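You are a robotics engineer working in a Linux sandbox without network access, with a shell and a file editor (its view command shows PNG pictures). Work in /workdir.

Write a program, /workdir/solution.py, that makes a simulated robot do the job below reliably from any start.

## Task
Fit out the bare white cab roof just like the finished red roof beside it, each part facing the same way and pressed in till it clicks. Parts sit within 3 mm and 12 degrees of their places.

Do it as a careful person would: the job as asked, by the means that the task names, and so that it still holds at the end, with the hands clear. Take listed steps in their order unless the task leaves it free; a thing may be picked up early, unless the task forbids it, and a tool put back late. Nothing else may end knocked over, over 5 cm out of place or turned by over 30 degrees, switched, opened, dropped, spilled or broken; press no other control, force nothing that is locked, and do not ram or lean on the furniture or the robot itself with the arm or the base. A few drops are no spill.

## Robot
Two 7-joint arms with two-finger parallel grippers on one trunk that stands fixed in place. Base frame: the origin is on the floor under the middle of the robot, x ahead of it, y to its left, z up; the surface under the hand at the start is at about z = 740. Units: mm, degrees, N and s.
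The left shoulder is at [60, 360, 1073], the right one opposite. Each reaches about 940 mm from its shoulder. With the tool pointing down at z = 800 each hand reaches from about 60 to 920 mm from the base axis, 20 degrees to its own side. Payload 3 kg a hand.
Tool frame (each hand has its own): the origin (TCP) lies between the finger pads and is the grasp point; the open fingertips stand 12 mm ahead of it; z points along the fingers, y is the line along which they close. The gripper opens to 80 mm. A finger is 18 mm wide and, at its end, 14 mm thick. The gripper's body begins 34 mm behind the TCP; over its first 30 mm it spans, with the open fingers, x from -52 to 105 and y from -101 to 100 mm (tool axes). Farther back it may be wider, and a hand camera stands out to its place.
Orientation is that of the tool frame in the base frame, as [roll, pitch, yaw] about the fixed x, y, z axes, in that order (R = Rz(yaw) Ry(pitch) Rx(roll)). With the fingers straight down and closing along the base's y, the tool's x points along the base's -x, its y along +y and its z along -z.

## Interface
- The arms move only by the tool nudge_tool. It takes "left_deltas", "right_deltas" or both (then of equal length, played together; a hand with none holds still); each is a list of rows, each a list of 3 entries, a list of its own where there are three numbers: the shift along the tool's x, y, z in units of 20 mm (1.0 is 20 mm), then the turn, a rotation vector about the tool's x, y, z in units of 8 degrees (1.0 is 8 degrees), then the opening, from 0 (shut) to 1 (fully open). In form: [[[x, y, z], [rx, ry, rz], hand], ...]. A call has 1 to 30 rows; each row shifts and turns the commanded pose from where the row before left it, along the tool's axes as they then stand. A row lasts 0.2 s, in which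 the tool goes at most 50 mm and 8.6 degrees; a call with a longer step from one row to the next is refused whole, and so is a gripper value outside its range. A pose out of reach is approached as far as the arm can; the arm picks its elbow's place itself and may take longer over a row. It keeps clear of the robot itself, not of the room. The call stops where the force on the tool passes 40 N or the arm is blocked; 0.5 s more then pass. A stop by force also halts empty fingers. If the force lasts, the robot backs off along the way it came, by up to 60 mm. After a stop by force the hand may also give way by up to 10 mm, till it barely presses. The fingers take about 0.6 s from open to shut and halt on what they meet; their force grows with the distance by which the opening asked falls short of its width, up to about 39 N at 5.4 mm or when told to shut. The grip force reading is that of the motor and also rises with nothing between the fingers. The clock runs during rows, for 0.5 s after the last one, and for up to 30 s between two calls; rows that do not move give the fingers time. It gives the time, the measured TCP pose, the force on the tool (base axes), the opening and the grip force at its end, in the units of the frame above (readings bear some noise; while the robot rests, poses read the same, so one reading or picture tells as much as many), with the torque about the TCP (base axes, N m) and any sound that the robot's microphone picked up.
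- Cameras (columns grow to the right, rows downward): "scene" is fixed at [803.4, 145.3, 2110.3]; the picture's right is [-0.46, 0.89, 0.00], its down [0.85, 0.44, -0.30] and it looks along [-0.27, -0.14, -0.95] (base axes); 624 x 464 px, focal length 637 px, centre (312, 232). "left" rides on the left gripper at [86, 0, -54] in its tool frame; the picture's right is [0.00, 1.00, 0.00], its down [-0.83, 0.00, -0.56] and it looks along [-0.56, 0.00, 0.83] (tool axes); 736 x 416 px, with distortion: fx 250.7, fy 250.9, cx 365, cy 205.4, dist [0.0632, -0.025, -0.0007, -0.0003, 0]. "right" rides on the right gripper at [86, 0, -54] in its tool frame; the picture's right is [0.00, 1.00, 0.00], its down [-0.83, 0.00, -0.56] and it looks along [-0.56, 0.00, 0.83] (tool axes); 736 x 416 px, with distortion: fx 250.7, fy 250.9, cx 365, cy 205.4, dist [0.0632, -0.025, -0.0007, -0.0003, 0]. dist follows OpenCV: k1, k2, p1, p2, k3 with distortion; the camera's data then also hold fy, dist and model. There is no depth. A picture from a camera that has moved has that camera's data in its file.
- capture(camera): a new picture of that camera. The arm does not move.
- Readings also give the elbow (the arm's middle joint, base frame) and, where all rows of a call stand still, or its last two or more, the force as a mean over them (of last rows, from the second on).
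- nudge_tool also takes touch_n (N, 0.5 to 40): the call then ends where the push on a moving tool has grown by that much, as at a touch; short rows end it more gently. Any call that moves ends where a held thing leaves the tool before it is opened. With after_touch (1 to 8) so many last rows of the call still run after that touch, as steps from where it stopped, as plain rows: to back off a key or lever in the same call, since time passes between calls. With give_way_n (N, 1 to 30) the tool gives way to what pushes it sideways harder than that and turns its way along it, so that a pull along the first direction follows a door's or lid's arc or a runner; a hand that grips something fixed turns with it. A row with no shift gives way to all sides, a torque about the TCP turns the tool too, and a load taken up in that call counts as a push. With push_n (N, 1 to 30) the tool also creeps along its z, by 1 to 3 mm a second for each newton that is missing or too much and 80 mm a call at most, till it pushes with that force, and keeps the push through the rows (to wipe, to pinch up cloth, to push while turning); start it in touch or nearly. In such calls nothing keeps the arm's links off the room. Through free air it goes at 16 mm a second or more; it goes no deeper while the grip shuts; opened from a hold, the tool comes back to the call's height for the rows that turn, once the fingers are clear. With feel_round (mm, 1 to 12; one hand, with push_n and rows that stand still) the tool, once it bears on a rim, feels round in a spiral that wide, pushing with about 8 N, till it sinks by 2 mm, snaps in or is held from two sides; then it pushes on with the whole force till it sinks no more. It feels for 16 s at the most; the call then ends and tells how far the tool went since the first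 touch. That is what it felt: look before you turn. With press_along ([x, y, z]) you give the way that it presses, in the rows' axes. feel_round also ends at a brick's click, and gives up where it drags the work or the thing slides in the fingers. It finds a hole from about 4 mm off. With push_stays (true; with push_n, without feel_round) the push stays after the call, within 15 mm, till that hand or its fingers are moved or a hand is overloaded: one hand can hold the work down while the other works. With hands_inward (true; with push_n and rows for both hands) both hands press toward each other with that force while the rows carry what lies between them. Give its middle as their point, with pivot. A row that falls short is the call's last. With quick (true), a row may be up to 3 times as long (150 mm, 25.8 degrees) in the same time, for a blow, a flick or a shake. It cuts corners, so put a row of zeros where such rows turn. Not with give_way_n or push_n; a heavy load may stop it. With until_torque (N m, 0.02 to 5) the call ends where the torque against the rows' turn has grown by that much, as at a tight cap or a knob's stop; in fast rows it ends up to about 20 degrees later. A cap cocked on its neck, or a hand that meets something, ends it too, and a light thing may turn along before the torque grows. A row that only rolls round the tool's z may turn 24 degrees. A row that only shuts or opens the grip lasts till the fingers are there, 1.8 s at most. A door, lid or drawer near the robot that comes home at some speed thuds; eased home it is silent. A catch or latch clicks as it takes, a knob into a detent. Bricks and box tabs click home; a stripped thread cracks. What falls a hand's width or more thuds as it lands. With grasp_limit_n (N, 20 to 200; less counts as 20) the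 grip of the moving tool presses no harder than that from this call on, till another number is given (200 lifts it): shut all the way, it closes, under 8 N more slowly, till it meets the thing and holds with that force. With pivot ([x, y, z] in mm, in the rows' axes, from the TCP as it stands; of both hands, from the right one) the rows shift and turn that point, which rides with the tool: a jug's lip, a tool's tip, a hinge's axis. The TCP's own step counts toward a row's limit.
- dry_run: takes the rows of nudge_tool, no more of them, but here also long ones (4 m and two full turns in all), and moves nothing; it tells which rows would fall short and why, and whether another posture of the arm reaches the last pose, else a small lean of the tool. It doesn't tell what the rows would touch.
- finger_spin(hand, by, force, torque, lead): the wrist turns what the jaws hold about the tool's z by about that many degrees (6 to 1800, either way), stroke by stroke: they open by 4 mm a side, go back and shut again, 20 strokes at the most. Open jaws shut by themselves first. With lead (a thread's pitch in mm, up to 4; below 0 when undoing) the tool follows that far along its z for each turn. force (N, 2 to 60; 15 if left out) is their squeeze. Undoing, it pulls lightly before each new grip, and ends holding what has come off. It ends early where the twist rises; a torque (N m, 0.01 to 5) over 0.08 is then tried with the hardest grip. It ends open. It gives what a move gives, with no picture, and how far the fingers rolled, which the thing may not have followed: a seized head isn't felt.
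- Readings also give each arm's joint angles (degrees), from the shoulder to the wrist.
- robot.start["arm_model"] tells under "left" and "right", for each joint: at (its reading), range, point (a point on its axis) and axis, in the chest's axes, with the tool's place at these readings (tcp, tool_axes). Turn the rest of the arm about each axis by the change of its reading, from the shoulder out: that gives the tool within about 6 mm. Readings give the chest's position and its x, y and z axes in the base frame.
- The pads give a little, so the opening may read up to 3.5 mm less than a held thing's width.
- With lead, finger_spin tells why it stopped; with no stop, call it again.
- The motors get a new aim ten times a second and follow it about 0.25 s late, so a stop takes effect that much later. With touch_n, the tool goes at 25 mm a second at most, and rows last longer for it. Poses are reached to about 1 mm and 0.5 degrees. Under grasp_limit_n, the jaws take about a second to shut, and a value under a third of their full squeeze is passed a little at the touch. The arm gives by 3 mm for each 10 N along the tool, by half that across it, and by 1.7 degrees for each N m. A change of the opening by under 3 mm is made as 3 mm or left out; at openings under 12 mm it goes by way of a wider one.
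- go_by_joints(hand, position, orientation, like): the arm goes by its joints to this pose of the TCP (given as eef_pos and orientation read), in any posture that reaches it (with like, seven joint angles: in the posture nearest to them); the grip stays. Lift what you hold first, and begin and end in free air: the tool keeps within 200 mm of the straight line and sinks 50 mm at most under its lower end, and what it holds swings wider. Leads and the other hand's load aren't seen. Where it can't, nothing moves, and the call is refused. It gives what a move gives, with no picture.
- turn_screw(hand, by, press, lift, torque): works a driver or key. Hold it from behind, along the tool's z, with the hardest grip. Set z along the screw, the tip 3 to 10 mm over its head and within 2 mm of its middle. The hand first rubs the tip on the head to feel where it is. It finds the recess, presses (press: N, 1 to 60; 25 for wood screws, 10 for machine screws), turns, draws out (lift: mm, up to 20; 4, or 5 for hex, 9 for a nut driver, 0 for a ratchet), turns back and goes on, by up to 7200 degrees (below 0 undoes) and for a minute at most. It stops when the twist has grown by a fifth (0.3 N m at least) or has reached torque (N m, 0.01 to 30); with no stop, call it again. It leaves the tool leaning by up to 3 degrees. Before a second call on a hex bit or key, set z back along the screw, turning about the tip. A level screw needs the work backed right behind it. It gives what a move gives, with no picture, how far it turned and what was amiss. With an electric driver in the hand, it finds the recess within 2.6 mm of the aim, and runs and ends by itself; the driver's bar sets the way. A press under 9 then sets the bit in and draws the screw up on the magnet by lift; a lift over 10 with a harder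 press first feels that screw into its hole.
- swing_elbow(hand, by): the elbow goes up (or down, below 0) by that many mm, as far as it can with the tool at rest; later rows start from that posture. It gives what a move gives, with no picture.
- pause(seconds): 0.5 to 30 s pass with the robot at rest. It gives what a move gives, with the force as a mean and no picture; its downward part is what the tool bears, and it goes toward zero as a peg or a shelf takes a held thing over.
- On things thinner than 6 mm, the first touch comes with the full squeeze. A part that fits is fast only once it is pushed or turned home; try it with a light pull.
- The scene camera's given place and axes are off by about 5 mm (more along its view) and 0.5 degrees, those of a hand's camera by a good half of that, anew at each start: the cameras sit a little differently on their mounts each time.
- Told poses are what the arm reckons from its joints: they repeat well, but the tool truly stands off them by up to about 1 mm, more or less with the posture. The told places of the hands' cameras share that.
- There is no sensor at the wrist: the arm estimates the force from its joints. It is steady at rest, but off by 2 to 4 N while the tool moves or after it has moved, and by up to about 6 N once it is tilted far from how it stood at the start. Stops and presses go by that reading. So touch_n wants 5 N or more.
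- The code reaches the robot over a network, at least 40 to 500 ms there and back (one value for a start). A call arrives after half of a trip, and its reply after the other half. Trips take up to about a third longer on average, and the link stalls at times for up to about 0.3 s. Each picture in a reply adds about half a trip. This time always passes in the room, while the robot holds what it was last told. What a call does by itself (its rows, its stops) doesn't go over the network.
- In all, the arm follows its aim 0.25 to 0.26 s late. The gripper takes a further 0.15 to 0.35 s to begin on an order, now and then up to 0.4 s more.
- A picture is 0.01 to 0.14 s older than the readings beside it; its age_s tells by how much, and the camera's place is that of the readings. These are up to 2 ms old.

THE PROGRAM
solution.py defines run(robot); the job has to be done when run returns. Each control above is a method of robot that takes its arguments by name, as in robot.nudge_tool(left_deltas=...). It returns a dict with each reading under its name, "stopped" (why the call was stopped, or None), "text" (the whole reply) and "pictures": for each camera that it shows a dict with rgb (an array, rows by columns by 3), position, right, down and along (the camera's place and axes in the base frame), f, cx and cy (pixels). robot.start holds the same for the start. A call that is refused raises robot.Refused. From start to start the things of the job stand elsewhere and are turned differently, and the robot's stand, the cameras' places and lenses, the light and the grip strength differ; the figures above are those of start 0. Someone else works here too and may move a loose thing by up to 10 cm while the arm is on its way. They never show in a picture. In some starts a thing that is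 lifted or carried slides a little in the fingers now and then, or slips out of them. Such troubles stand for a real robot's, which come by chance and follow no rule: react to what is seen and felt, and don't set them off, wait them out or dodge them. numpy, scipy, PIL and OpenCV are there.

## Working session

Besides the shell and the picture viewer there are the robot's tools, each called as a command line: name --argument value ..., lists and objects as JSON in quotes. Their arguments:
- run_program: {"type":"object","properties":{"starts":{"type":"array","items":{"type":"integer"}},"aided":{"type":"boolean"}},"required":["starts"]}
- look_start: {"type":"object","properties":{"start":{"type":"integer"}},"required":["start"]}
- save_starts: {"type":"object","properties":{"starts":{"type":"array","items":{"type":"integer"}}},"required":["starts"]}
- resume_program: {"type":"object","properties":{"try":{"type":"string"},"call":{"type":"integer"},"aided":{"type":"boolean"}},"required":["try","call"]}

Start 0 reads:
t: 0.0
left_eef_pos: [588.8, 152.0, 998.9]
left_orientation: [180.0, 0.0, 179.9]
left_ft_force: [0.0, 0.0, 0.0]
left_moment: [0.0, 0.0, 0.0]
left_gripper_width: 80.1
left_grasp_force: 0.1
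left_joint angles: [17.8, 8.0, 3.8, 119.6, -0.7, 52.5, 21.9]
left_elbow: [177.8, 316.0, 1374.2]
right_eef_pos: [505.4, -236.6, 1009.5]
right_orientation: [180.0, 0.0, -180.0]
right_ft_force: [0.0, 0.0, 0.0]
right_moment: [0.0, 0.0, 0.0]
right_gripper_width: 80.1
right_grasp_force: 0.1
right_joint angles: [10.0, -10.1, 5.4, 139.7, 1.3, 50.3, 14.5]
right_elbow: [84.0, -348.2, 1397.9]
chest position: [0.1, 0.0, 1073.1]
chest axes: [[1.0, 0.0, 0.0], [0.0, 1.0, 0.0], [0.0, 0.0, 1.0]]
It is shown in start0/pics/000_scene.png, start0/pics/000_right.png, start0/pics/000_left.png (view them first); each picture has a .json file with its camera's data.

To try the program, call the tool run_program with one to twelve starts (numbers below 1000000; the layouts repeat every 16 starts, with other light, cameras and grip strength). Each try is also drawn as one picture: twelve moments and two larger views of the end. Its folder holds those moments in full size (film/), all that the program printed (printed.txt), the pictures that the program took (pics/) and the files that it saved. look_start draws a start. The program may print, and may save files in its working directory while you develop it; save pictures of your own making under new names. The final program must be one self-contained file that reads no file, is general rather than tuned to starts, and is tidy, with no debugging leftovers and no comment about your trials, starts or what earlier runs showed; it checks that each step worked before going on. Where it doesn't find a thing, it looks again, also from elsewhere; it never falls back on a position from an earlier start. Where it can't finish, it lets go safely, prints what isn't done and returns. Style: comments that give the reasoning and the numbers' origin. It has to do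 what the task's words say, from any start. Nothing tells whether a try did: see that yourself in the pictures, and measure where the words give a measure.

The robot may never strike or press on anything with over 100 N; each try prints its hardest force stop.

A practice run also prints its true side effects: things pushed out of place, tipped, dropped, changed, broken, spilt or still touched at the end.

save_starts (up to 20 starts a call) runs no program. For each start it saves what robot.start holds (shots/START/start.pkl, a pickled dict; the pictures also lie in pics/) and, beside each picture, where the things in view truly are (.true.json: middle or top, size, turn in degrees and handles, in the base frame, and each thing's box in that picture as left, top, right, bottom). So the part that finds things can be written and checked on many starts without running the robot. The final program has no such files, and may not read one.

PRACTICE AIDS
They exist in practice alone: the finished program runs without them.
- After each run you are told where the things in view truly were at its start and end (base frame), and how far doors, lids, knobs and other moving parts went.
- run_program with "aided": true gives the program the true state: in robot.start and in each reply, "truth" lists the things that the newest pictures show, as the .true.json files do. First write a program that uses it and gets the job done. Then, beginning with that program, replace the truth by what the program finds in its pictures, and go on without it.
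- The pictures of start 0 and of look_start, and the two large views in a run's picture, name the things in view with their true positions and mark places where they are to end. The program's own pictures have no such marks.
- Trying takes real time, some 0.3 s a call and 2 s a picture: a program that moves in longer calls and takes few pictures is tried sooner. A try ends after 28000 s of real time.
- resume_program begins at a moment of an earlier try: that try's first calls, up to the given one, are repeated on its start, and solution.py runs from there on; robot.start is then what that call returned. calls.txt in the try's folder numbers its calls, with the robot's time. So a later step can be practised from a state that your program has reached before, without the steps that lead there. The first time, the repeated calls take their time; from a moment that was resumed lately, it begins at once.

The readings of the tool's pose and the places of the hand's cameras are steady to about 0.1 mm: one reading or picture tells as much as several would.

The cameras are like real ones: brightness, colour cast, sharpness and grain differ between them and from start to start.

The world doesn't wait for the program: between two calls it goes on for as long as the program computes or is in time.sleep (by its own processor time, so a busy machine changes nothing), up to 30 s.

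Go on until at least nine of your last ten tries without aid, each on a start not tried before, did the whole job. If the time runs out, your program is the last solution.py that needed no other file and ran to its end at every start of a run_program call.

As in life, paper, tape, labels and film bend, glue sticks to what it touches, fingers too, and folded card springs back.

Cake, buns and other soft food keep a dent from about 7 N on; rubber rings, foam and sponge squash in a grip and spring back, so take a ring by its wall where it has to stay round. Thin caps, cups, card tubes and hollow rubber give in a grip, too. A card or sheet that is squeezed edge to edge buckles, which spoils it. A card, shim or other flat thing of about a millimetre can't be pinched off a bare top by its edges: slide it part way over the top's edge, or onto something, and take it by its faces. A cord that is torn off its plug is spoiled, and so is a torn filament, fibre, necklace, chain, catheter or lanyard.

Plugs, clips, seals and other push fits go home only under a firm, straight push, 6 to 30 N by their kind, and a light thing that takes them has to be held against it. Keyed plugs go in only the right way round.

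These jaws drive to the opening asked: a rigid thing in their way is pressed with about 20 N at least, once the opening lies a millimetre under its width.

```bash
cd /workdir; ls -laR . | head -50; cat start0/pics/*.json
```

```text
.:
total 16
drwxr-xr-x  4 agent agent 4096 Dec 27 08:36 .
drwxr-xr-x 22 root  root  4096 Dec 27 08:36 ..
drwxr-xr-x  2 agent agent 4096 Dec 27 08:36 pics
drwxr-xr-x  3 agent agent 4096 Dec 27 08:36 start0

./pics:
total 8
drwxr-xr-x 2 agent agent 4096 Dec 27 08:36 .
drwxr-xr-x 4 agent agent 4096 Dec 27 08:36 ..

./start0:
total 12
drwxr-xr-x 3 agent agent 4096 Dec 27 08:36 .
drwxr-xr-x 4 agent agent 4096 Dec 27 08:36 ..
drwxr-xr-x 2 agent agent 4096 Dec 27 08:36 pics

./start0/pics:
total 1376
drwxr-xr-x 2 agent agent   4096 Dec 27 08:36 .
drwxr-xr-x 3 agent agent   4096 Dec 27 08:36 ..
-rw-r--r-- 1 agent agent    270 Jan  1  1970 000_left.json
-rw-r--r-- 1 agent agent 430539 Jan  1  1970 000_left.png
-rw-r--r-- 1 agent agent    275 Jan  1  1970 000_right.json
-rw-r--r-- 1 agent agent 464533 Jan  1  1970 000_right.png
-rw-r--r-- 1 agent agent    194 Jan  1  1970 000_scene.json
-rw-r--r-- 1 agent agent 485031 Jan  1  1970 000_scene.png
{"position": [502.7, 153.3, 1053.1], "right": [0.0017, 1.0, -0.0005], "down": [0.8271, -0.001, 0.5621], "along": [0.562, -0.0014, -0.8271], "f": 250.7, "cx": 365.0, "cy": 205.4, "fy": 250.9, "dist": [0.0632, -0.025, -0.0007, -0.0003, 0], "model": "radial", "age_s": 0.1}{"position": [418.6, -236.3, 1064.2], "right": [0.0006, 1.0, -0.0009], "down": [0.8268, -0.0001, 0.5626], "along": [0.5626, -0.0011, -0.8268], "f": 250.7, "cx": 365.0, "cy": 205.4, "fy": 250.9, "dist": [0.0632, -0.025, -0.0007, -0.0003, 0], "model": "radial", "age_s": 0.095}{"position": [803.4, 145.3, 2110.3], "right": [-0.458, 0.889, 0.0], "down":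 [0.8475, 0.4366, -0.3019], "along": [-0.2684, -0.1383, -0.9533], "f": 637.4, "cx": 312.0, "cy": 232.0, "age_s": 0.105}
```

View /workdir/start0/pics/000_scene.png

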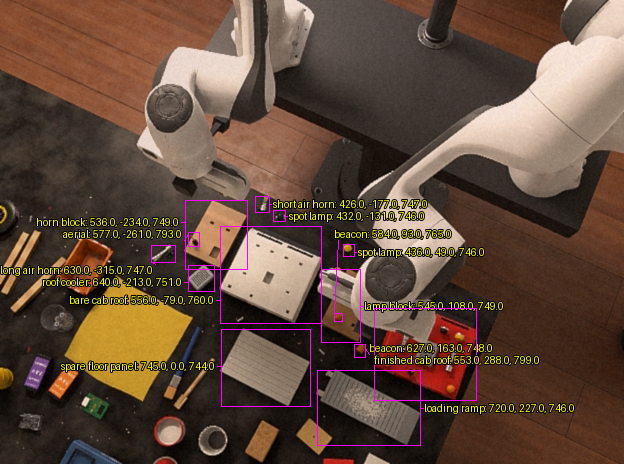

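View /workdir/start0/pics/000_left.png

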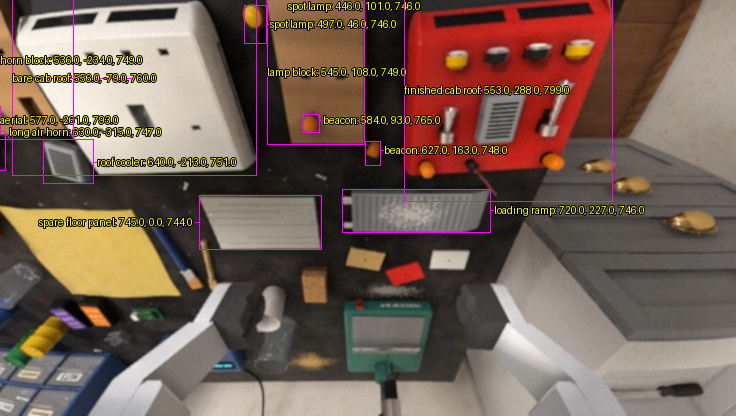

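View /workdir/start0/pics/000_right.png

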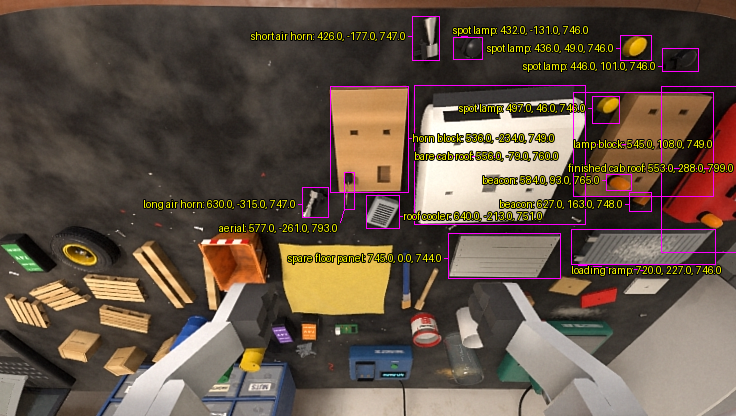

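save_starts --starts '[0,1,2,3,4,5,6,7,8,9,10,11,12,13,14,15]'

```text
shots/0: start.pkl, pics/000_scene.true.json, pics/000_right.true.json, pics/000_left.true.json
shots/1: start.pkl, pics/000_scene.true.json, pics/000_right.true.json, pics/000_left.true.json
shots/2: start.pkl, pics/000_scene.true.json, pics/000_right.true.json, pics/000_left.true.json
shots/3: start.pkl, pics/000_scene.true.json, pics/000_right.true.json, pics/000_left.true.json
shots/4: start.pkl, pics/000_scene.true.json, pics/000_right.true.json, pics/000_left.true.json
shots/5: start.pkl, pics/000_scene.true.json, pics/000_right.true.json, pics/000_left.true.json
shots/6: start.pkl, pics/000_scene.true.json, pics/000_right.true.json, pics/000_left.true.json
shots/7: start.pkl, pics/000_scene.true.json, pics/000_right.true.json, pics/000_left.true.json
shots/8: start.pkl, pics/000_scene.true.json, pics/000_right.true.json, pics/000_left.true.json
shots/9: start.pkl, pics/000_scene.true.json, pics/000_right.true.json, pics/000_left.true.json
shots/10: start.pkl, pics/000_scene.true.json, pics/000_right.true.json, pics/000_left.true.json
shots/11: start.pkl, pics/000_scene.true.json, pics/000_right.true.json, pics/000_left.true.json
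shots/12: start.pkl, pics/000_scene.true.json, pics/000_right.true.json, pics/000_left.true.json
shots/13: start.pkl, pics/000_scene.true.json, pics/000_right.true.json, pics/000_left.true.json
shots/14: start.pkl, pics/000_scene.true.json, pics/000_right.true.json, pics/000_left.true.json
shots/15: start.pkl, pics/000_scene.true.json, pics/000_right.true.json, pics/000_left.true.json
```

```bash
cd /workdir; ls -R shots | head -40; nproc; free -g; python3 -c "import cv2,numpy,scipy,sys;print(cv2.__version__,numpy.__version__,scipy.__version__,sys.version)"; pip list 2>/dev/null
```

```text
shots:
0
1
10
11
12
13
14
15
2
3
4
5
6
7
8
9

shots/0:
pics
start.pkl

shots/0/pics:
000_left.json
000_left.png
000_left.true.json
000_right.json
000_right.png
000_right.true.json
000_scene.json
000_scene.png
000_scene.true.json

shots/1:
pics
start.pkl

shots/1/pics:
000_left.json
000_left.png
2
               total        used        free      shared  buff/cache   available
Mem:               3           0           3           0           0           3
Swap:              0           0           0
4.12.0 2.3.5 1.16.1 3.13.15 (main, Aug  5 2026, 12:25:43) [GCC 15.3.0]
```

```bash
cd /workdir; cat shots/0/pics/000_scene.true.json; echo; python3 -c "
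import pickle
s=pickle.load(open('shots/0/start.pkl','rb'))
def show(d,ind=0):
    for k,v in d.items():
        if isinstance(v,dict):
            print(' '*ind,k); show(v,ind+2)
        elif hasattr(v,'shape'): print(' '*ind,k,v.shape)
        else: print(' '*ind,k,v)
show(s)
"; python3 -m pip list 2>/dev/null; which gcc g++ cc
```

```text
{"time_s": 0.0, "things": [{"name": "bare cab roof", "centre": [556.0, -79.0, 760.0], "size": [177.0, 167.0, 40.0], "yaw": -87.0, "tilt": 0, "foot_top_z": [740.0, 780.0], "box": [220, 226, 321, 323]}, {"name": "spot lamp", "centre": [436.0, 49.0, 746.0], "size": [18.0, 13.0, 30.0], "yaw": -29.0, "tilt": 90, "foot_top_z": [740.0, 753.0], "box": [343, 244, 354, 256]}, {"name": "spot lamp", "centre": [432.0, -131.0, 746.0], "size": [18.0, 13.0, 30.0], "yaw": 163.0, "tilt": 90, "foot_top_z": [740.0, 753.0], "box": [273, 210, 285, 221]}, {"name": "spot lamp", "centre": [446.0, 101.0, 746.0], "size": [18.0, 13.0, 30.0], "yaw": -154.0, "tilt": 90, "foot_top_z": [740.0, 753.0]}, {"name": "spot lamp", "centre": [497.0, 46.0, 746.0], "size": [18.0, 13.0, 30.0], "yaw": -103.0, "tilt": 90, "foot_top_z": [740.0, 753.0]}, {"name": "long air horn", "centre": [630.0, -315.0, 747.0], "size": [14.0, 49.0, 27.0], "yaw": 84.0, "tilt": 89, "foot_top_z": [739.0, 755.0], "box": [151, 245, 175, 262]}, {"name": "short air horn", "centre": [426.0, -177.0, 747.0], "size": [14.0, 33.0, 27.0], "yaw": -51.0, "tilt": 89, "foot_top_z": [739.0, 755.0], "box": [255, 196, 269, 212]}, {"name": "beacon", "centre": [584.0, 93.0, 765.0], "size": [16.0, 16.0, 31.0], "yaw": -168.0, "tilt": 0, "foot_top_z": [750.0, 781.0], "box": [334, 313, 342, 321]}, {"name": "beacon", "centre": [627.0, 163.0, 748.0], "size": [16.0, 16.0, 31.0], "yaw": 95.0, "tilt": 96, "foot_top_z": [736.0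, 759.0], "box": [354, 344, 365, 357]}, {"name": "roof cooler", "centre": [640.0, -213.0, 751.0], "size": [36.0, 48.0, 23.0], "yaw": 69.0, "tilt": 0, "foot_top_z": [740.0, 763.0], "box": [188, 265, 214, 291]}, {"name": "aerial", "centre": [577.0, -261.0, 793.0], "size": [12.0, 12.0, 86.0], "yaw": -89.0, "tilt": 0, "foot_top_z": [750.0, 836.0], "box": [188, 232, 199, 246]}, {"name": "lamp block", "centre": [545.0, 108.0, 749.0], "size": [87.0, 132.0, 18.0], "yaw": -90.0, "tilt": 0, "foot_top_z": [740.0, 758.0], "box": [321, 269, 360, 342]}, {"name": "horn block", "centre": [536.0, -234.0, 749.0], "size": [87.0, 132.0, 18.0], "yaw": -89.0, "tilt": 0, "foot_top_z": [740.0, 758.0], "box": [185, 200, 247, 269]}, {"name": "finished cab roof", "centre": [553.0, 288.0, 799.0], "size": [177.0, 167.0, 118.0], "yaw": -86.0, "tilt": 0, "foot_top_z": [740.0, 858.0], "box": [374, 308, 476, 400]}, {"name": "loading ramp", "centre": [720.0, 227.0, 746.0], "size": [210.0, 70.0, 12.0], "yaw": -90.0, "tilt": 0, "foot_top_z": [740.0, 752.0], "box": [317, 370, 420, 445]}, {"name": "spare floor panel", "centre": [745.0, 0.0, 744.0], "size": [160.0, 100.0, 8.0], "yaw": -90.0, "tilt": 0, "foot_top_z": [740.0, 748.0], "box": [221, 329, 310, 406]}]}
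 stopped None
 text t: 0.0
left_eef_pos: [588.8, 152.0, 998.9]
left_orientation: [180.0, 0.0, 179.9]
left_ft_force: [0.0, 0.0, 0.0]
left_moment: [0.0, 0.0, 0.0]
left_gripper_width: 80.1
left_grasp_force: 0.1
left_joint angles: [17.8, 8.0, 3.8, 119.6, -0.7, 52.5, 21.9]
left_elbow: [177.8, 316.0, 1374.2]
right_eef_pos: [505.4, -236.6, 1009.5]
right_orientation: [180.0, 0.0, -180.0]
right_ft_force: [0.0, 0.0, 0.0]
right_moment: [0.0, 0.0, 0.0]
right_gripper_width: 80.1
right_grasp_force: 0.1
right_joint angles: [10.0, -10.1, 5.4, 139.7, 1.3, 50.3, 14.5]
right_elbow: [84.0, -348.2, 1397.9]
chest position: [0.1, 0.0, 1073.1]
chest axes: [[1.0, 0.0, 0.0], [0.0, 1.0, 0.0], [0.0, 0.0, 1.0]]
 t 0.0
 left_eef_pos [588.8, 152.0, 998.9]
 left_orientation [180.0, 0.0, 179.9]
 left_ft_force [0.0, 0.0, 0.0]
 left_moment [0.0, 0.0, 0.0]
 left_gripper_width 80.1
 left_grasp_force 0.1
 left_joint angles [17.8, 8.0, 3.8, 119.6, -0.7, 52.5, 21.9]
 left_elbow [177.8, 316.0, 1374.2]
 right_eef_pos [505.4, -236.6, 1009.5]
 right_orientation [180.0, 0.0, -180.0]
 right_ft_force [0.0, 0.0, 0.0]
 right_moment [0.0, 0.0, 0.0]
 right_gripper_width 80.1
 right_grasp_force 0.1
 right_joint angles [10.0, -10.1, 5.4, 139.7, 1.3, 50.3, 14.5]
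 right_elbow [84.0, -348.2, 1397.9]
 chest position [0.1, 0.0, 1073.1]
 chest axes [[1.0, 0.0, 0.0], [0.0, 1.0, 0.0], [0.0, 0.0, 1.0]]
 pictures
   scene
     position (3,)
     right (3,)
     down (3,)
     along (3,)
     f 637.4
     cx 312.0
     cy 232.0
     age_s 0.105
     rgb (464, 624, 3)
   right
     position (3,)
     right (3,)
     down (3,)
     along (3,)
     f 250.7
     cx 365.0
     cy 205.4
     fy 250.9
     dist (5,)
     model radial
     age_s 0.095
     rgb (416, 736, 3)
   left
     position (3,)
     right (3,)
     down (3,)
     along (3,)
     f 250.7
     cx 365.0
     cy 205.4
     fy 250.9
     dist (5,)
     model radial
     age_s 0.1
     rgb (416, 736, 3)
 arm_model
   left
     at [17.8, 7.99, 3.77, 119.57, -0.67, 52.51, 21.88]
     range [[-164.0, 164.0], [-99.0, 99.0], [-164.0, 164.0], [6.0, 174.0], [-164.0, 164.0], [-33.0, 179.0], [-209.0, 119.0]]
     point [[60.0, 360.0, 0.0], [60.0, 360.0, 0.0], [101.8, 346.6, 312.9], [177.8, 316.5, 301.5], [507.2, 184.8, 132.9], [507.2, 184.8, 132.9], [588.7, 152.0, 25.8]]
     axis [[0.0, 0.0, -1.0], [0.3057, 0.9521, 0.0], [-0.1323, 0.0425, -0.9903], [0.3671, 0.9301, -0.0091], [-0.7355, 0.2963, 0.6093], [0.3738, 0.9275, 0.0002], [0.0007, -0.0005, 1.0]]
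     slides [False, False, False, False, False, False, False]
     tcp [588.7, 152.0, -74.2]
     tool_axes [[-1.0, 0.0012, 0.0007], [0.0012, 1.0, 0.0004], [-0.0007, 0.0005, -1.0]]
   right
     at [10.0, -10.08, 5.43, 139.74, 1.26, 50.31, 14.53]
     range [[-164.0, 164.0], [-99.0, 99.0], [-164.0, 164.0], [6.0, 174.0], [-164.0, 164.0], [-33.0, 179.0], [-209.0, 119.0]]
     point [[60.0, -360.0, 0.0], [60.0, -360.0, 0.0], [5.6, -369.6, 311.1], [83.8, -347.9, 325.5], [420.3, -258.7, 143.6], [420.3, -258.7, 143.6], [505.5, -236.6, 36.6]]
     axis [[0.0, 0.0, 1.0], [-0.1736, 0.9848, 0.0], [-0.1723, -0.0304, 0.9846], [-0.2645, 0.9642, -0.0165], [0.7447, 0.1933, -0.6388], [-0.251, 0.968, 0.0003], [-0.0004, 0.0002, -1.0]]
     slides [False, False, False, False, False, False, False]
     tcp [505.4, -236.6, -63.4]
     tool_axes [[-1.0, -0.0001, 0.0004], [-0.0001, 1.0, 0.0002], [-0.0004, 0.0002, -1.0]]which: no gcc in (/usr/local/sbin:/usr/local/bin:/usr/sbin:/usr/bin:/sbin:/bin)
which: no g++ in (/usr/local/sbin:/usr/local/bin:/usr/sbin:/usr/bin:/sbin:/bin)
which: no cc in (/usr/local/sbin:/usr/local/bin:/usr/sbin:/usr/bin:/sbin:/bin)
```

```bash
cd /workdir; mkdir -p v; python3 -c "
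import cv2,numpy as np
for g in range(4):
    ims=[cv2.imread(f'shots/{i}/pics/000_scene.png') for i in range(g*4,g*4+4)]
    print([i.shape for i in ims])
    ims=[cv2.resize(i,(936,696),interpolation=cv2.INTER_CUBIC) for i in ims]
    cv2.imwrite(f'v/sc{g}.png',np.vstack([np.hstack(ims[:2]),np.hstack(ims[2:])]))
"
```

```text
[(464, 624, 3), (464, 624, 3), (464, 624, 3), (464, 624, 3)]
[(464, 624, 3), (464, 624, 3), (464, 624, 3), (464, 624, 3)]
[(464, 624, 3), (464, 624, 3), (464, 624, 3), (464, 624, 3)]
[(464, 624, 3), (464, 624, 3), (464, 624, 3), (464, 624, 3)]
```

View /workdir/v/sc0.png

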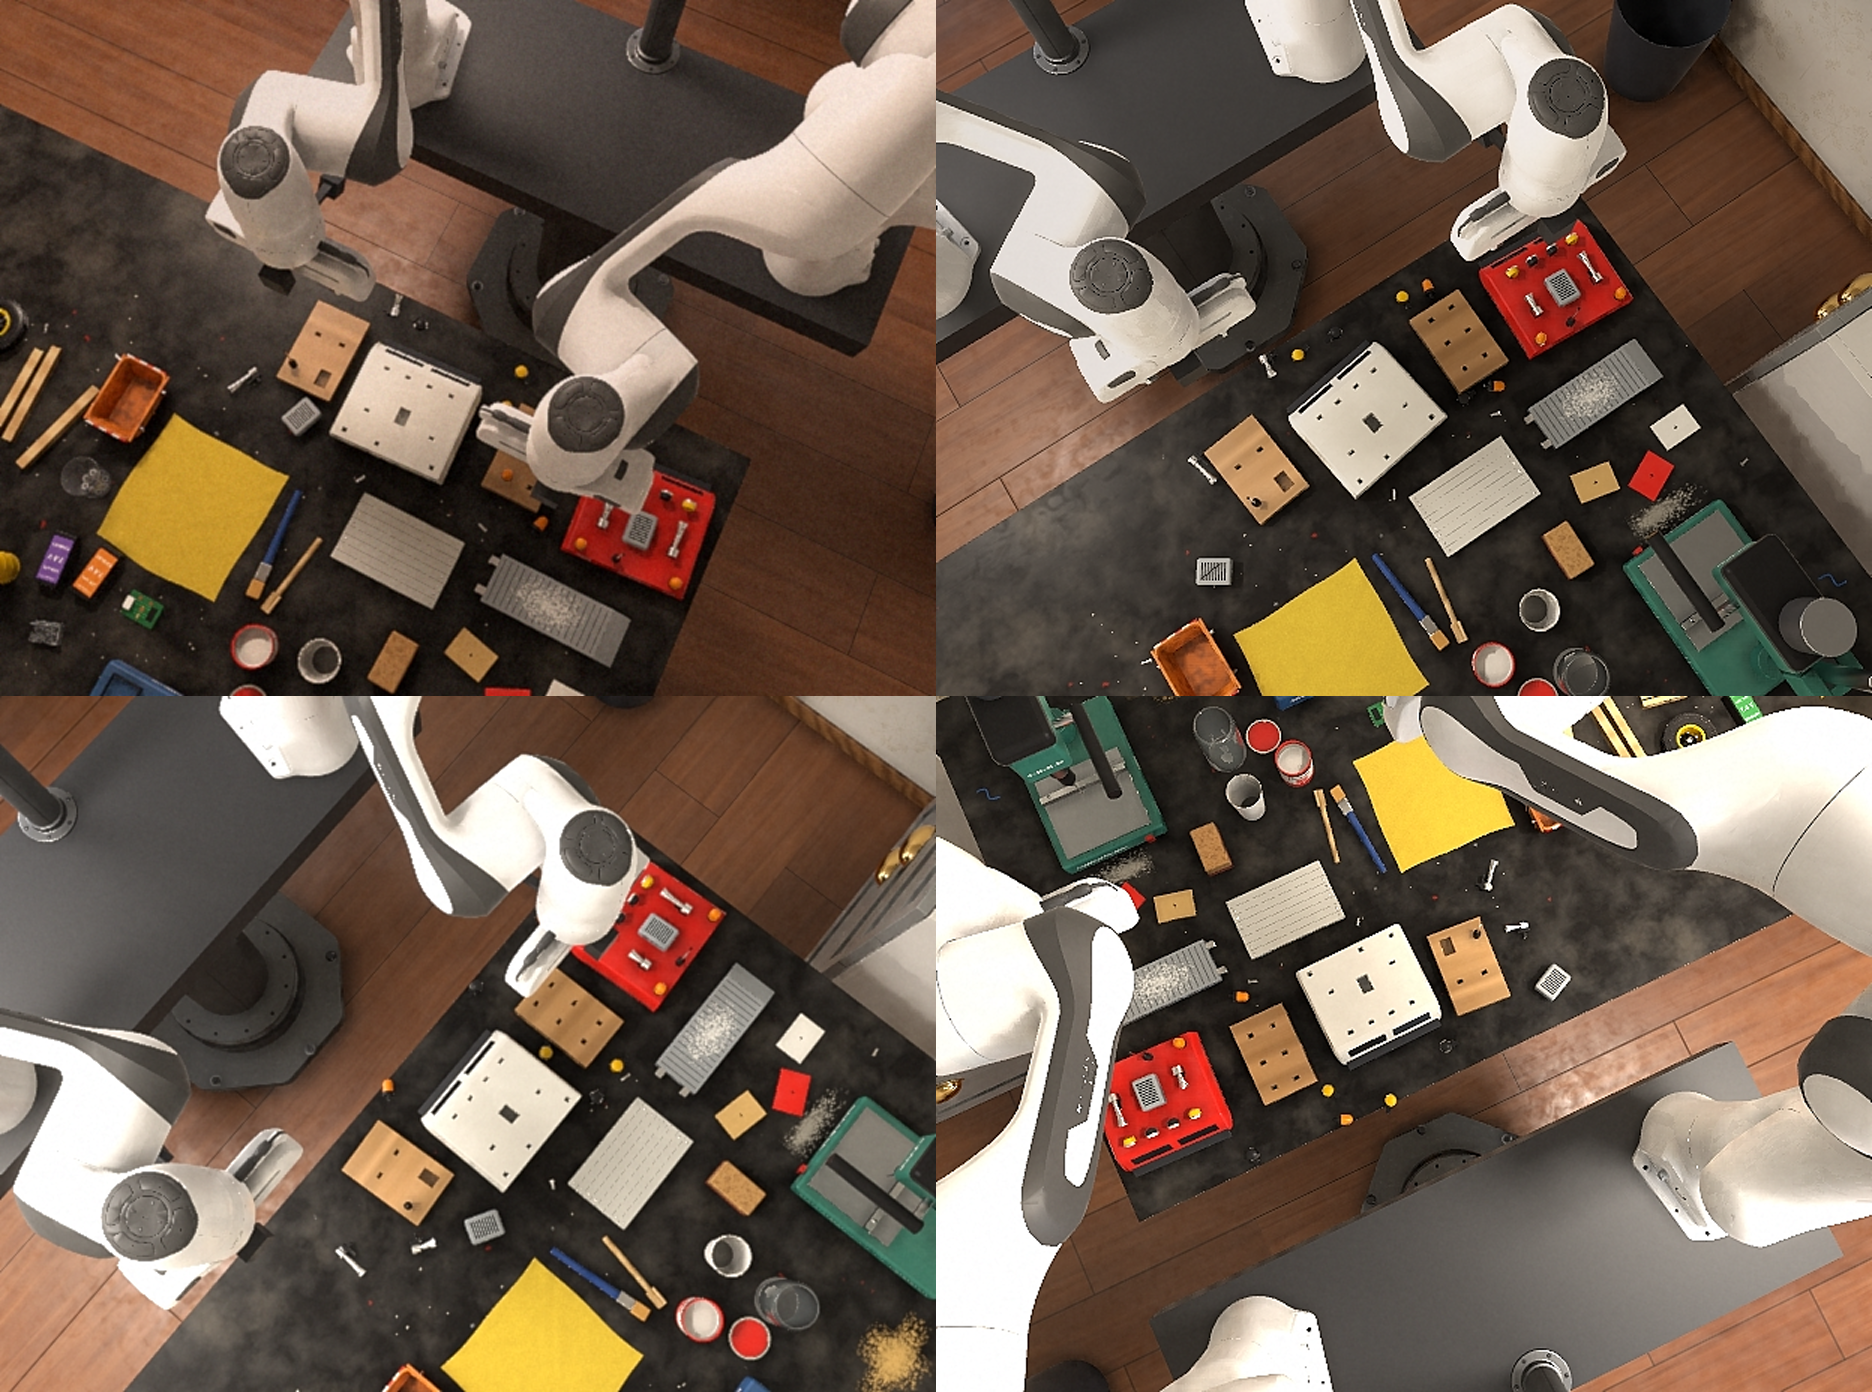

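View /workdir/v/sc1.png

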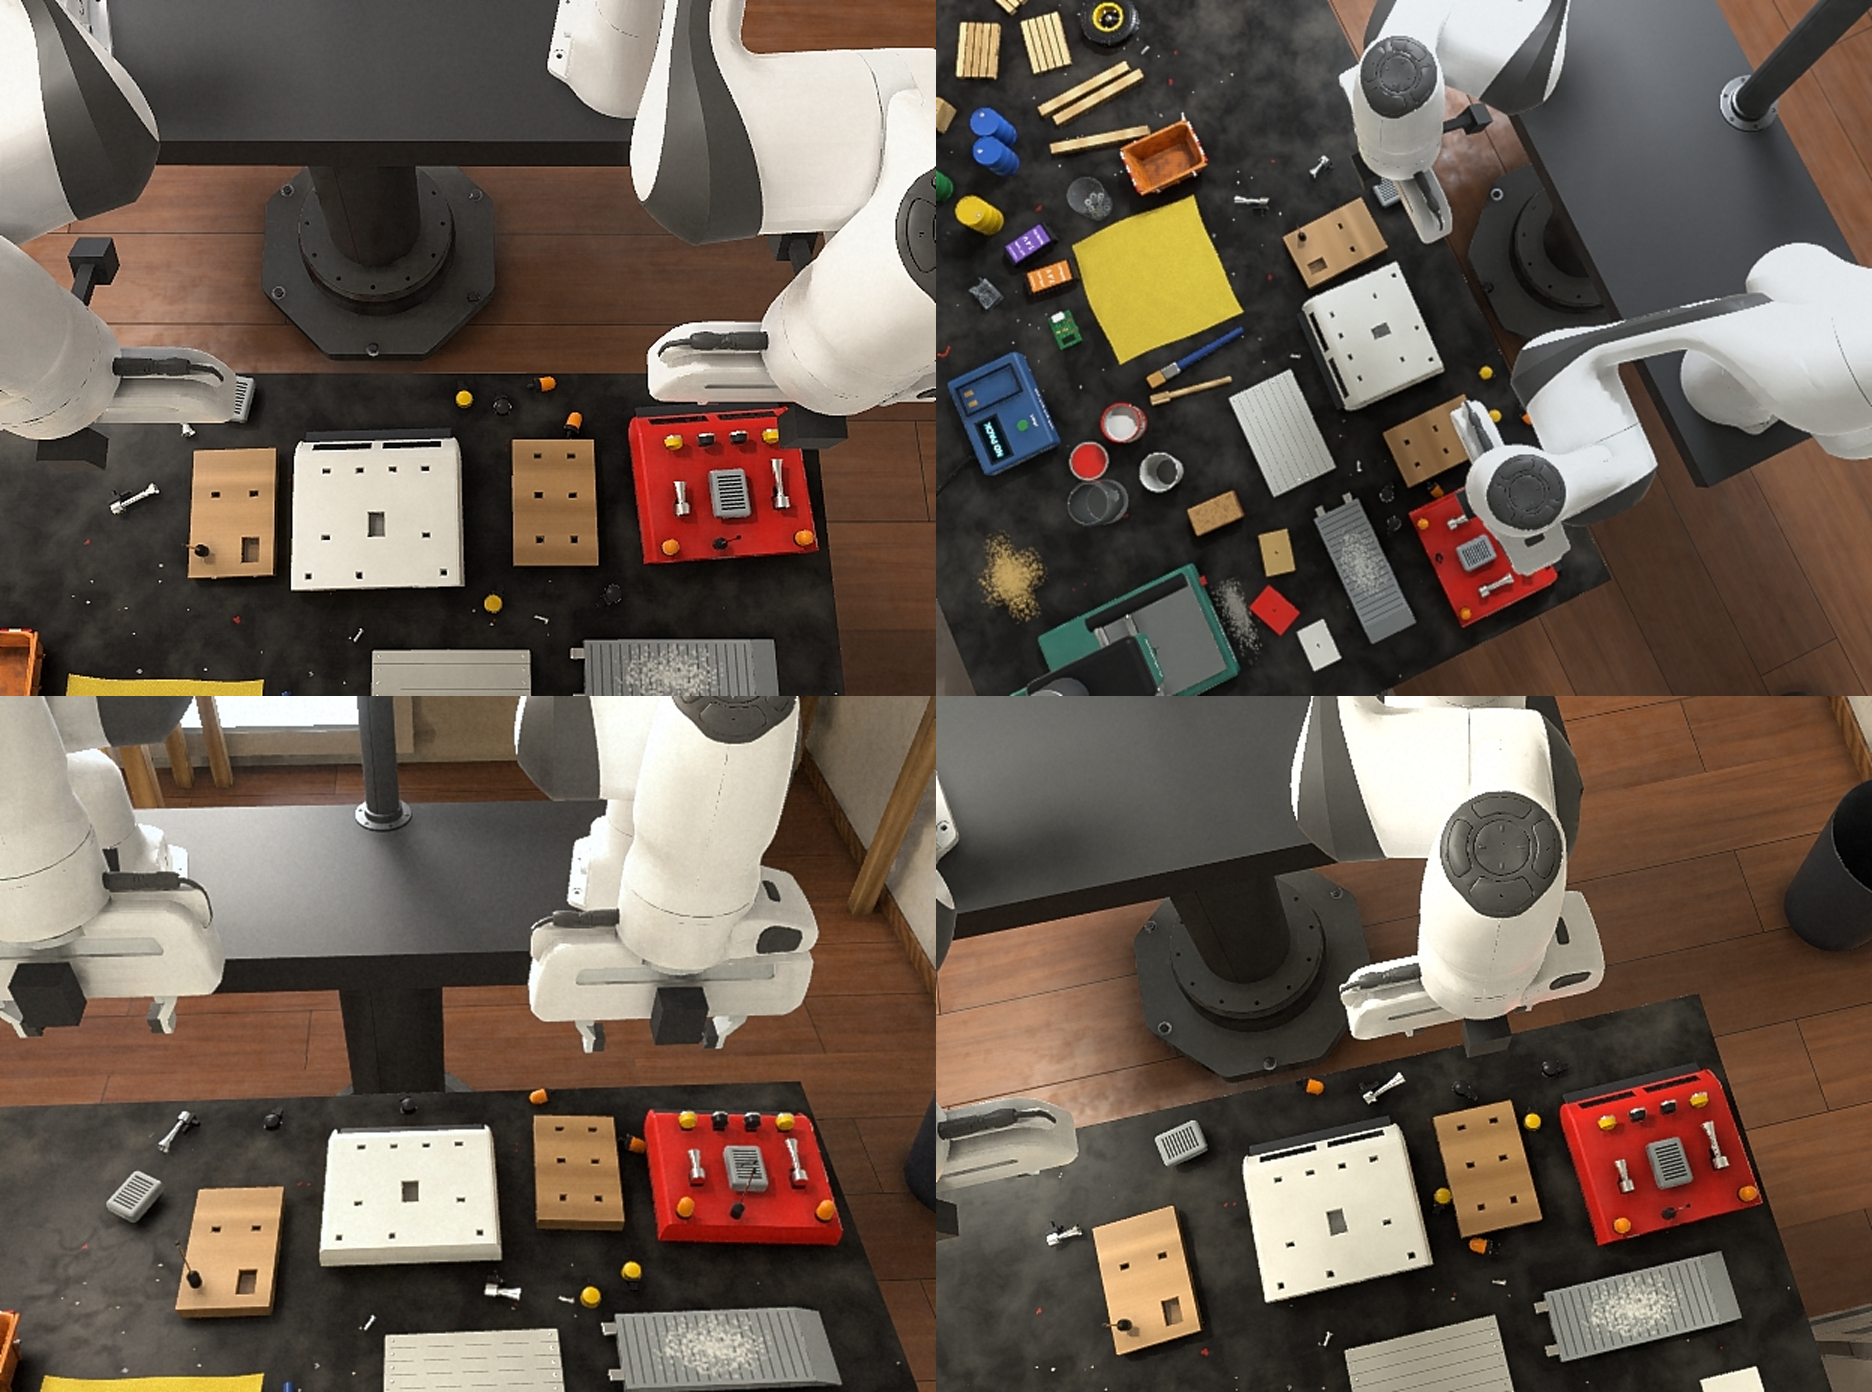

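```bash
cd /workdir; python3 -c "
import json,pickle
for i in range(16):
    th={}
    for c in ['scene','left','right']:
        for t in json.load(open(f'shots/{i}/pics/000_{c}.true.json'))['things']:
            th[(t['name'],tuple(t['centre']))]=t
    s=pickle.load(open(f'shots/{i}/start.pkl','rb'))
    print('==',i,s['left_eef_pos'],s['right_eef_pos'],s['pictures']['scene']['position'])
    print('; '.join(f\"{t['name'].replace('spot lamp','L').replace('air horn','H').replace('cab roof','R')} {[int(x) for x in t['centre']]} y{int(t['yaw'])} t{t['tilt']}\" for t in th.values() if t['name'] not in ('loading ramp','spare floor panel')))
"
```

```text
== 0 [588.8, 152.0, 998.9] [505.4, -236.6, 1009.5] [ 803.4  145.3 2110.3]
bare R [556, -79, 760] y-87 t0; L [436, 49, 746] y-29 t90; L [432, -131, 746] y163 t90; L [446, 101, 746] y-154 t90; L [497, 46, 746] y-103 t90; long H [630, -315, 747] y84 t89; short H [426, -177, 747] y-51 t89; beacon [584, 93, 765] y-168 t0; beacon [627, 163, 748] y95 t96; roof cooler [640, -213, 751] y69 t0; aerial [577, -261, 793] y-89 t0; lamp block [545, 108, 749] y-90 t0; horn block [536, -234, 749] y-89 t0; finished R [553, 288, 799] y-86 t0
== 1 [579.9, 344.2, 1089.6] [480.0, -72.2, 1038.8] [ 848.8   -3.9 2130.3]
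bare R [610, 80, 760] y-82 t0; L [478, 54, 746] y15 t90; L [670, 222, 746] y0 t90; L [482, 108, 746] y-170 t90; L [496, 227, 746] y-92 t90; long H [546, -150, 747] y122 t89; short H [469, 9, 747] y110 t89; beacon [679, 264, 748] y128 t96; beacon [503, 267, 748] y-125 t96; roof cooler [681, -214, 751] y-34 t0; aerial [634, -114, 793] y-84 t0; horn block [591, -90, 749] y-84 t0; finished R [598, 424, 799] y-94 t0; lamp block [595, 258, 749] y-90 t0
== 2 [594.7, 278.7, 1008.2] [526.7, -207.3, 1091.4] [ 716.5  -41.9 2113.8]
bare R [648, 90, 760] y-90 t0; L [649, 201, 746] y38 t90; L [512, 203, 746] y-173 t90; L [749, 197, 746] y-1 t90; L [745, 252, 746] y-16 t90; long H [628, -202, 747] y105 t89; short H [688, -124, 747] y172 t89; beacon [521, 343, 748] y130 t96; beacon [512, 8, 748] y-156 t96; roof cooler [742, -52, 751] y150 t0; aerial [641, -98, 793] y-86 t0; lamp block [645, 258, 749] y-90 t0; finished R [648, 428, 799] y-87 t0; horn block [600, -72, 749] y-86 t0
== 3 [590.8, 276.2, 1077.7] [646.5, -238.0, 1084.8] [ 291.     6.7 1816.2]Traceback (most recent call last):
  File "<string>", line 10, in <module>
    print('; '.join(f"{t['name'].replace('spot lamp','L').replace('air horn','H').replace('cab roof','R')} {[int(x) for x in t['centre']]} y{int(t['yaw'])} t{t['tilt']}" for t in th.values() if t['name'] not in ('loading ramp','spare floor panel')))
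          ~~~~~~~~~^^^^^^^^^^^^^^^^^^^^^^^^^^^^^^^^^^^^^^^^^^^^^^^^^^^^^^^^^^^^^^^^^^^^^^^^^^^^^^^^^^^^^^^^^^^^^^^^^^^^^^^^^^^^^^^^^^^^^^^^^^^^^^^^^^^^^^^^^^^^^^^^^^^^^^^^^^^^^^^^^^^^^^^^^^^^^^^^^^^^^^^^^^^^^^^^^^^^^^^^^^^^^^^^^^^^^^^^^^^^^^^^^^^^^
  File "<string>", line 10, in <genexpr>
    print('; '.join(f"{t['name'].replace('spot lamp','L').replace('air horn','H').replace('cab roof','R')} {[int(x) for x in t['centre']]} y{int(t['yaw'])} t{t['tilt']}" for t in th.values() if t['name'] not in ('loading ramp','spare floor panel')))
                                                                                                                                                 ~^^^^^^^
KeyError: 'yaw'
```

```bash
cd /workdir; python3 -c "
import json,pickle
for i in range(3,16):
    th={}
    for c in ['scene','left','right']:
        for t in json.load(open(f'shots/{i}/pics/000_{c}.true.json'))['things']:
            th[(t['name'],tuple(t['centre']))]=t
    s=pickle.load(open(f'shots/{i}/start.pkl','rb'))
    print('==',i,s['left_eef_pos'],s['right_eef_pos'],s['pictures']['scene']['position'])
    print('; '.join(f\"{t['name'].replace('spot lamp','L').replace('air horn','H').replace('cab roof','R')} {[int(x) for x in t['centre']]} y{t.get('yaw')} t{t.get('tilt')}\".replace('.0','').replace(', ',',') for t in th.values() if t['name'] not in ('loading ramp','spare floor panel')))
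    for t in th.values():
        if 'yaw' not in t: print(t)
"
```

```text
== 3 [590.8, 276.2, 1077.7] [646.5, -238.0, 1084.8] [ 291.     6.7 1816.2]
bare R [458,-13,760] y-89 t0; L [301,30,746] y52 t90; L [315,251,746] y94 t90; L [344,-91,746] y171 t90; L [355,103,746] y128 t90; long H [560,-259,747] y68 t89; short H [461,-265,747] y-168 t89; beacon [550,172,748] y-47 t96; beacon [310,106,748] y174 t96; roof cooler [363,-276,751] y-154 t0; aerial [479,-201,793] y-94 t0; finished R [444,343,799] y-92 t0; yellow duster [722,-244,740] yNone tNone; stray screw [564,143,742] y-111 t30; model skip [630,-395,763] y0 t0
{'name': 'yellow duster', 'centre': [722.0, -244.0, 740.0], 'corners': [[822.0, -147.0, 741.0], [623.0, -140.0, 741.0], [617.0, -338.0, 741.0], [816.0, -344.0, 742.0]], 'top_z': 742.0, 'own_corners': [[623.0, -140.0, 741.0], [617.0, -338.0, 741.0], [816.0, -344.0, 742.0], [822.0, -147.0, 741.0]], 'lies_open': 1.0, 'box': [295, 82, 432, 203]}
== 4 [560.2, 387.8, 1094.7] [570.9, -98.3, 1074.2] [ 728.4  160.4 1758.1]
bare R [600,72,760] y-88 t0; L [694,196,746] y64 t90; L [693,313,746] y-145 t90; L [485,204,746] y104 t90; L [476,162,746] y102 t90; long H [586,-190,747] y-134 t89; short H [503,-135,747] y135 t89; beacon [512,281,748] y-132 t96; beacon [466,248,748] y-172 t96; roof cooler [483,-86,751] y79 t0; aerial [647,-106,793] y-88 t0; horn block [606,-79,749] y-88 t0; finished R [570,433,799] y-86 t0; lamp block [595,258,749] y-90 t0; model skip [780,-295,763] y0 t0
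== 5 [462.2, 339.4, 1011.8] [408.4, -40.7, 1073.0] [ 543.7  267.5 2149.8]
bare R [521,80,760] y88 t0; L [379,203,746] y58 t90; L [606,344,746] y-44 t90; L [591,295,746] y136 t90; L [407,262,746] y-104 t90; long H [593,-183,747] y78 t89; short H [472,-188,747] y142 t89; beacon [528,322,748] y-180 t96; beacon [358,281,748] y174 t96; roof cooler [398,-115,751] y-178 t0; aerial [545,-100,793] y-88 t0; finished R [492,425,799] y-90 t0; lamp block [495,258,749] y-90 t0; horn block [504,-73,749] y-88 t0
== 6 [579.8, 247.7, 1024.4] [594.8, -169.4, 1077.3] [1044.8   81.5 1534.3]
bare R [538,44,760] y-90 t0; L [645,259,746] y-95 t90; L [436,-109,746] y65 t90; L [419,39,746] y113 t90; L [658,217,746] y78 t90; long H [452,-211,747] y85 t89; short H [650,133,747] y-167 t89; beacon [488,285,748] y-2 t96; beacon [416,195,748] y-145 t96; roof cooler [538,-240,751] y61 t0; aerial [640,-161,793] y-90 t0; lamp block [521,220,749] y-94 t0; finished R [530,386,799] y-94 t0; horn block [600,-132,749] y-90 t0
== 7 [496.9, 243.1, 1010.4] [559.7, -161.0, 1075.5] [ 733.1  131.1 1767.2]
bare R [598,90,760] y-90 t0; L [550,322,746] y78 t90; L [505,258,746] y-50 t90; L [502,362,746] y-8 t90; L [618,202,746] y-126 t90; long H [478,167,747] y-142 t89; short H [559,-198,747] y-145 t89; beacon [675,236,748] y170 t96; beacon [462,89,748] y135 t96; roof cooler [497,-58,751] y-167 t0; aerial [671,-142,793] y-87 t0; lamp block [595,258,749] y-90 t0; horn block [630,-116,749] y-87 t0; finished R [615,441,799] y-89 t0; model skip [780,-295,763] y0 t0
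== 8 [557.4, 343.2, 1004.6] [650.1, -241.3, 1045.0] [ 269.  -195.7 1790.2]
bare R [448,90,760] y-90 t0; L [542,221,746] y125 t90; L [331,-29,746] y8 t90; L [494,202,746] y79 t90; L [558,-6,746] y21 t90; long H [504,-168,747] y-111 t89; short H [462,-24,747] y-157 t89; beacon [416,329,748] y85 t96; beacon [358,277,748] y-173 t96; roof cooler [434,-195,751] y-126 t0; aerial [485,-115,793] y-90 t0; finished R [455,428,799] y-88 t0; stray screw [564,243,742] y-111 t30; model skip [630,-295,763] y0 t0; lamp block [445,258,749] y-90 t0
== 9 [540.1, 312.8, 1072.5] [562.7, -100.6, 1048.0] [ 592.3  209.1 1793.7]
bare R [648,90,760] y-90 t0; L [757,159,746] y-64 t90; L [729,274,746] y-178 t90; L [757,101,746] y-1 t90; L [558,220,746] y-165 t90; long H [685,-171,747] y-176 t89; short H [520,14,747] y41 t89; beacon [526,94,748] y157 t96; beacon [743,210,748] y-83 t96; roof cooler [614,-188,751] y49 t0; aerial [720,-95,793] y-80 t0; horn block [676,-73,749] y-80 t0; lamp block [634,260,749] y-92 t0; finished R [640,436,799] y-93 t0; model skip [830,-295,763] y0 t0
== 10 [610.5, 308.6, 996.0] [517.9, -246.7, 1062.9] [ 129.6   15.1 1772.2]
bare R [548,90,760] y-90 t0; L [440,232,746] y84 t90; L [440,10,746] y120 t90; L [645,207,746] y-171 t90; L [401,-63,746] y132 t90; long H [558,-165,747] y-108 t89; short H [443,-168,747] y-49 t89; beacon [650,270,748] y132 t96; beacon [624,274,748] y171 t96; roof cooler [597,-238,751] y164 t0; aerial [568,-111,793] y-92 t0; lamp block [545,258,749] y-90 t0; finished R [541,423,799] y-85 t0; stray screw [664,243,742] y-111 t30
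== 11 [520.9, 285.6, 1038.0] [590.5, -139.3, 1033.3] [ 758.8  164.6 1786.6]
bare R [570,60,760] y0 t0; L [666,194,746] y40 t90; L [503,288,746] y27 t90; L [598,195,746] y163 t90; L [697,285,746] y175 t90; long H [536,-168,747] y156 t89; short H [609,-148,747] y115 t89; beacon [478,253,748] y-178 t96; beacon [557,213,748] y-86 t96; roof cooler [646,-225,751] y-63 t0; aerial [635,-115,793] y-90 t0; horn block [595,-87,749] y-90 t0; lamp block [597,274,749] y-89 t0; finished R [621,440,799] y-90 t0; model skip [780,-295,763] y0 t0
== 12 [580.7, 291.8, 1021.1] [530.6, -250.7, 1013.1] [ 670.6   60.8 1813.5]
bare R [663,39,760] y-89 t0; L [757,240,746] y-162 t90; L [552,-172,746] y150 t90; L [739,172,746] y58 t90; L [543,127,746] y-81 t90; long H [609,-234,747] y-75 t89; short H [729,-127,761] y-12 t8; beacon [508,3,748] y151 t96; beacon [678,259,748] y-171 t96; roof cooler [681,-286,751] y126 t0; aerial [718,-169,793] y-102 t0; finished R [649,372,799] y-98 t0; lamp block [629,207,749] y-98 t0; horn block [685,-133,749] y-102 t0; stray screw [782,-407,742] y-106 t30
== 13 [509.3, 197.2, 1090.4] [605.2, -193.2, 993.8] [ 562.3  168.7 1768.1]
bare R [515,27,760] y-95 t0; L [605,145,746] y74 t90; L [375,145,746] y93 t90; L [411,233,746] y68 t90; L [393,24,746] y-96 t90; long H [371,-103,747] y-123 t89; short H [591,-174,747] y-169 t89; beacon [579,205,748] y7 t96; beacon [373,108,748] y119 t96; roof cooler [454,-249,751] y-128 t0; aerial [535,-165,793] y-90 t0; horn block [495,-137,749] y-90 t0; model skip [680,-345,763] y0 t0; yellow duster [773,-194,740] yNone tNone; stray screw [630,5,742] y-35 t30; paint brush [764,-59,745] y5 t14
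{'name': 'yellow duster', 'centre': [773.0, -194.0, 740.0], 'corners': [[872.0, -97.0, 741.0], [673.0, -90.0, 741.0], [667.0, -288.0, 741.0], [866.0, -294.0, 742.0]], 'top_z': 742.0, 'own_corners': [[673.0, -90.0, 741.0], [667.0, -288.0, 741.0], [866.0, -294.0, 742.0], [872.0, -97.0, 741.0]], 'lies_open': 1.0, 'box': [291, 169, 440, 275]}
== 14 [457.3, 234.8, 1055.0] [630.2, -149.4, 1012.5] [ 598.4  259.2 1773.4]
bare R [560,49,760] y-92 t0; L [452,190,746] y162 t90; L [438,134,746] y137 t90; L [438,295,746] y-29 t90; L [496,262,746] y-117 t90; long H [626,-93,747] y93 t89; short H [484,-227,747] y-77 t89; beacon [634,194,748] y129 t96; beacon [408,188,748] y172 t96; roof cooler [475,-278,751] y140 t0; aerial [611,-189,793] y-92 t0; horn block [571,-159,749] y-92 t0; stray screw [680,5,742] y-35 t30; lamp block [545,208,749] y-90 t0; model skip [730,-345,763] y0 t0; yellow duster [823,-194,740] yNone tNone
{'name': 'yellow duster', 'centre': [823.0, -194.0, 740.0], 'corners': [[922.0, -97.0, 741.0], [723.0, -90.0, 741.0], [717.0, -288.0, 741.0], [916.0, -294.0, 742.0]], 'top_z': 742.0, 'own_corners': [[723.0, -90.0, 741.0], [717.0, -288.0, 741.0], [916.0, -294.0, 742.0], [922.0, -97.0, 741.0]], 'lies_open': 1.0, 'box': [269, 178, 405, 275]}
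== 15 [594.9, 235.6, 993.0] [617.4, -277.7, 1002.0] [-112.4   76.1 2061.2]
bare R [409,2,760] y-92 t0; L [535,140,746] y4 t90; L [332,181,746] y27 t90; L [328,129,746] y157 t90; L [344,-145,746] y-8 t90; long H [316,-211,747] y-128 t89; short H [555,37,747] y-165 t89; beacon [410,227,748] y27 t96; beacon [491,213,748] y103 t96; roof cooler [476,-307,751] y-78 t0; aerial [488,-201,793] y-82 t0; stray screw [564,143,742] y-111 t30; model skip [630,-395,763] y0 t0; yellow duster [722,-244,740] yNone tNone; plywood bracket blank [725,205,742] y-103 t0
{'name': 'yellow duster', 'centre': [722.0, -244.0, 740.0], 'corners': [[822.0, -147.0, 741.0], [623.0, -140.0, 741.0], [617.0, -338.0, 741.0], [816.0, -344.0, 742.0]], 'top_z': 742.0, 'own_corners': [[623.0, -140.0, 741.0], [617.0, -338.0, 741.0], [816.0, -344.0, 742.0], [822.0, -147.0, 741.0]], 'lies_open': 1.0, 'box': [315, 116, 475, 244]}
```

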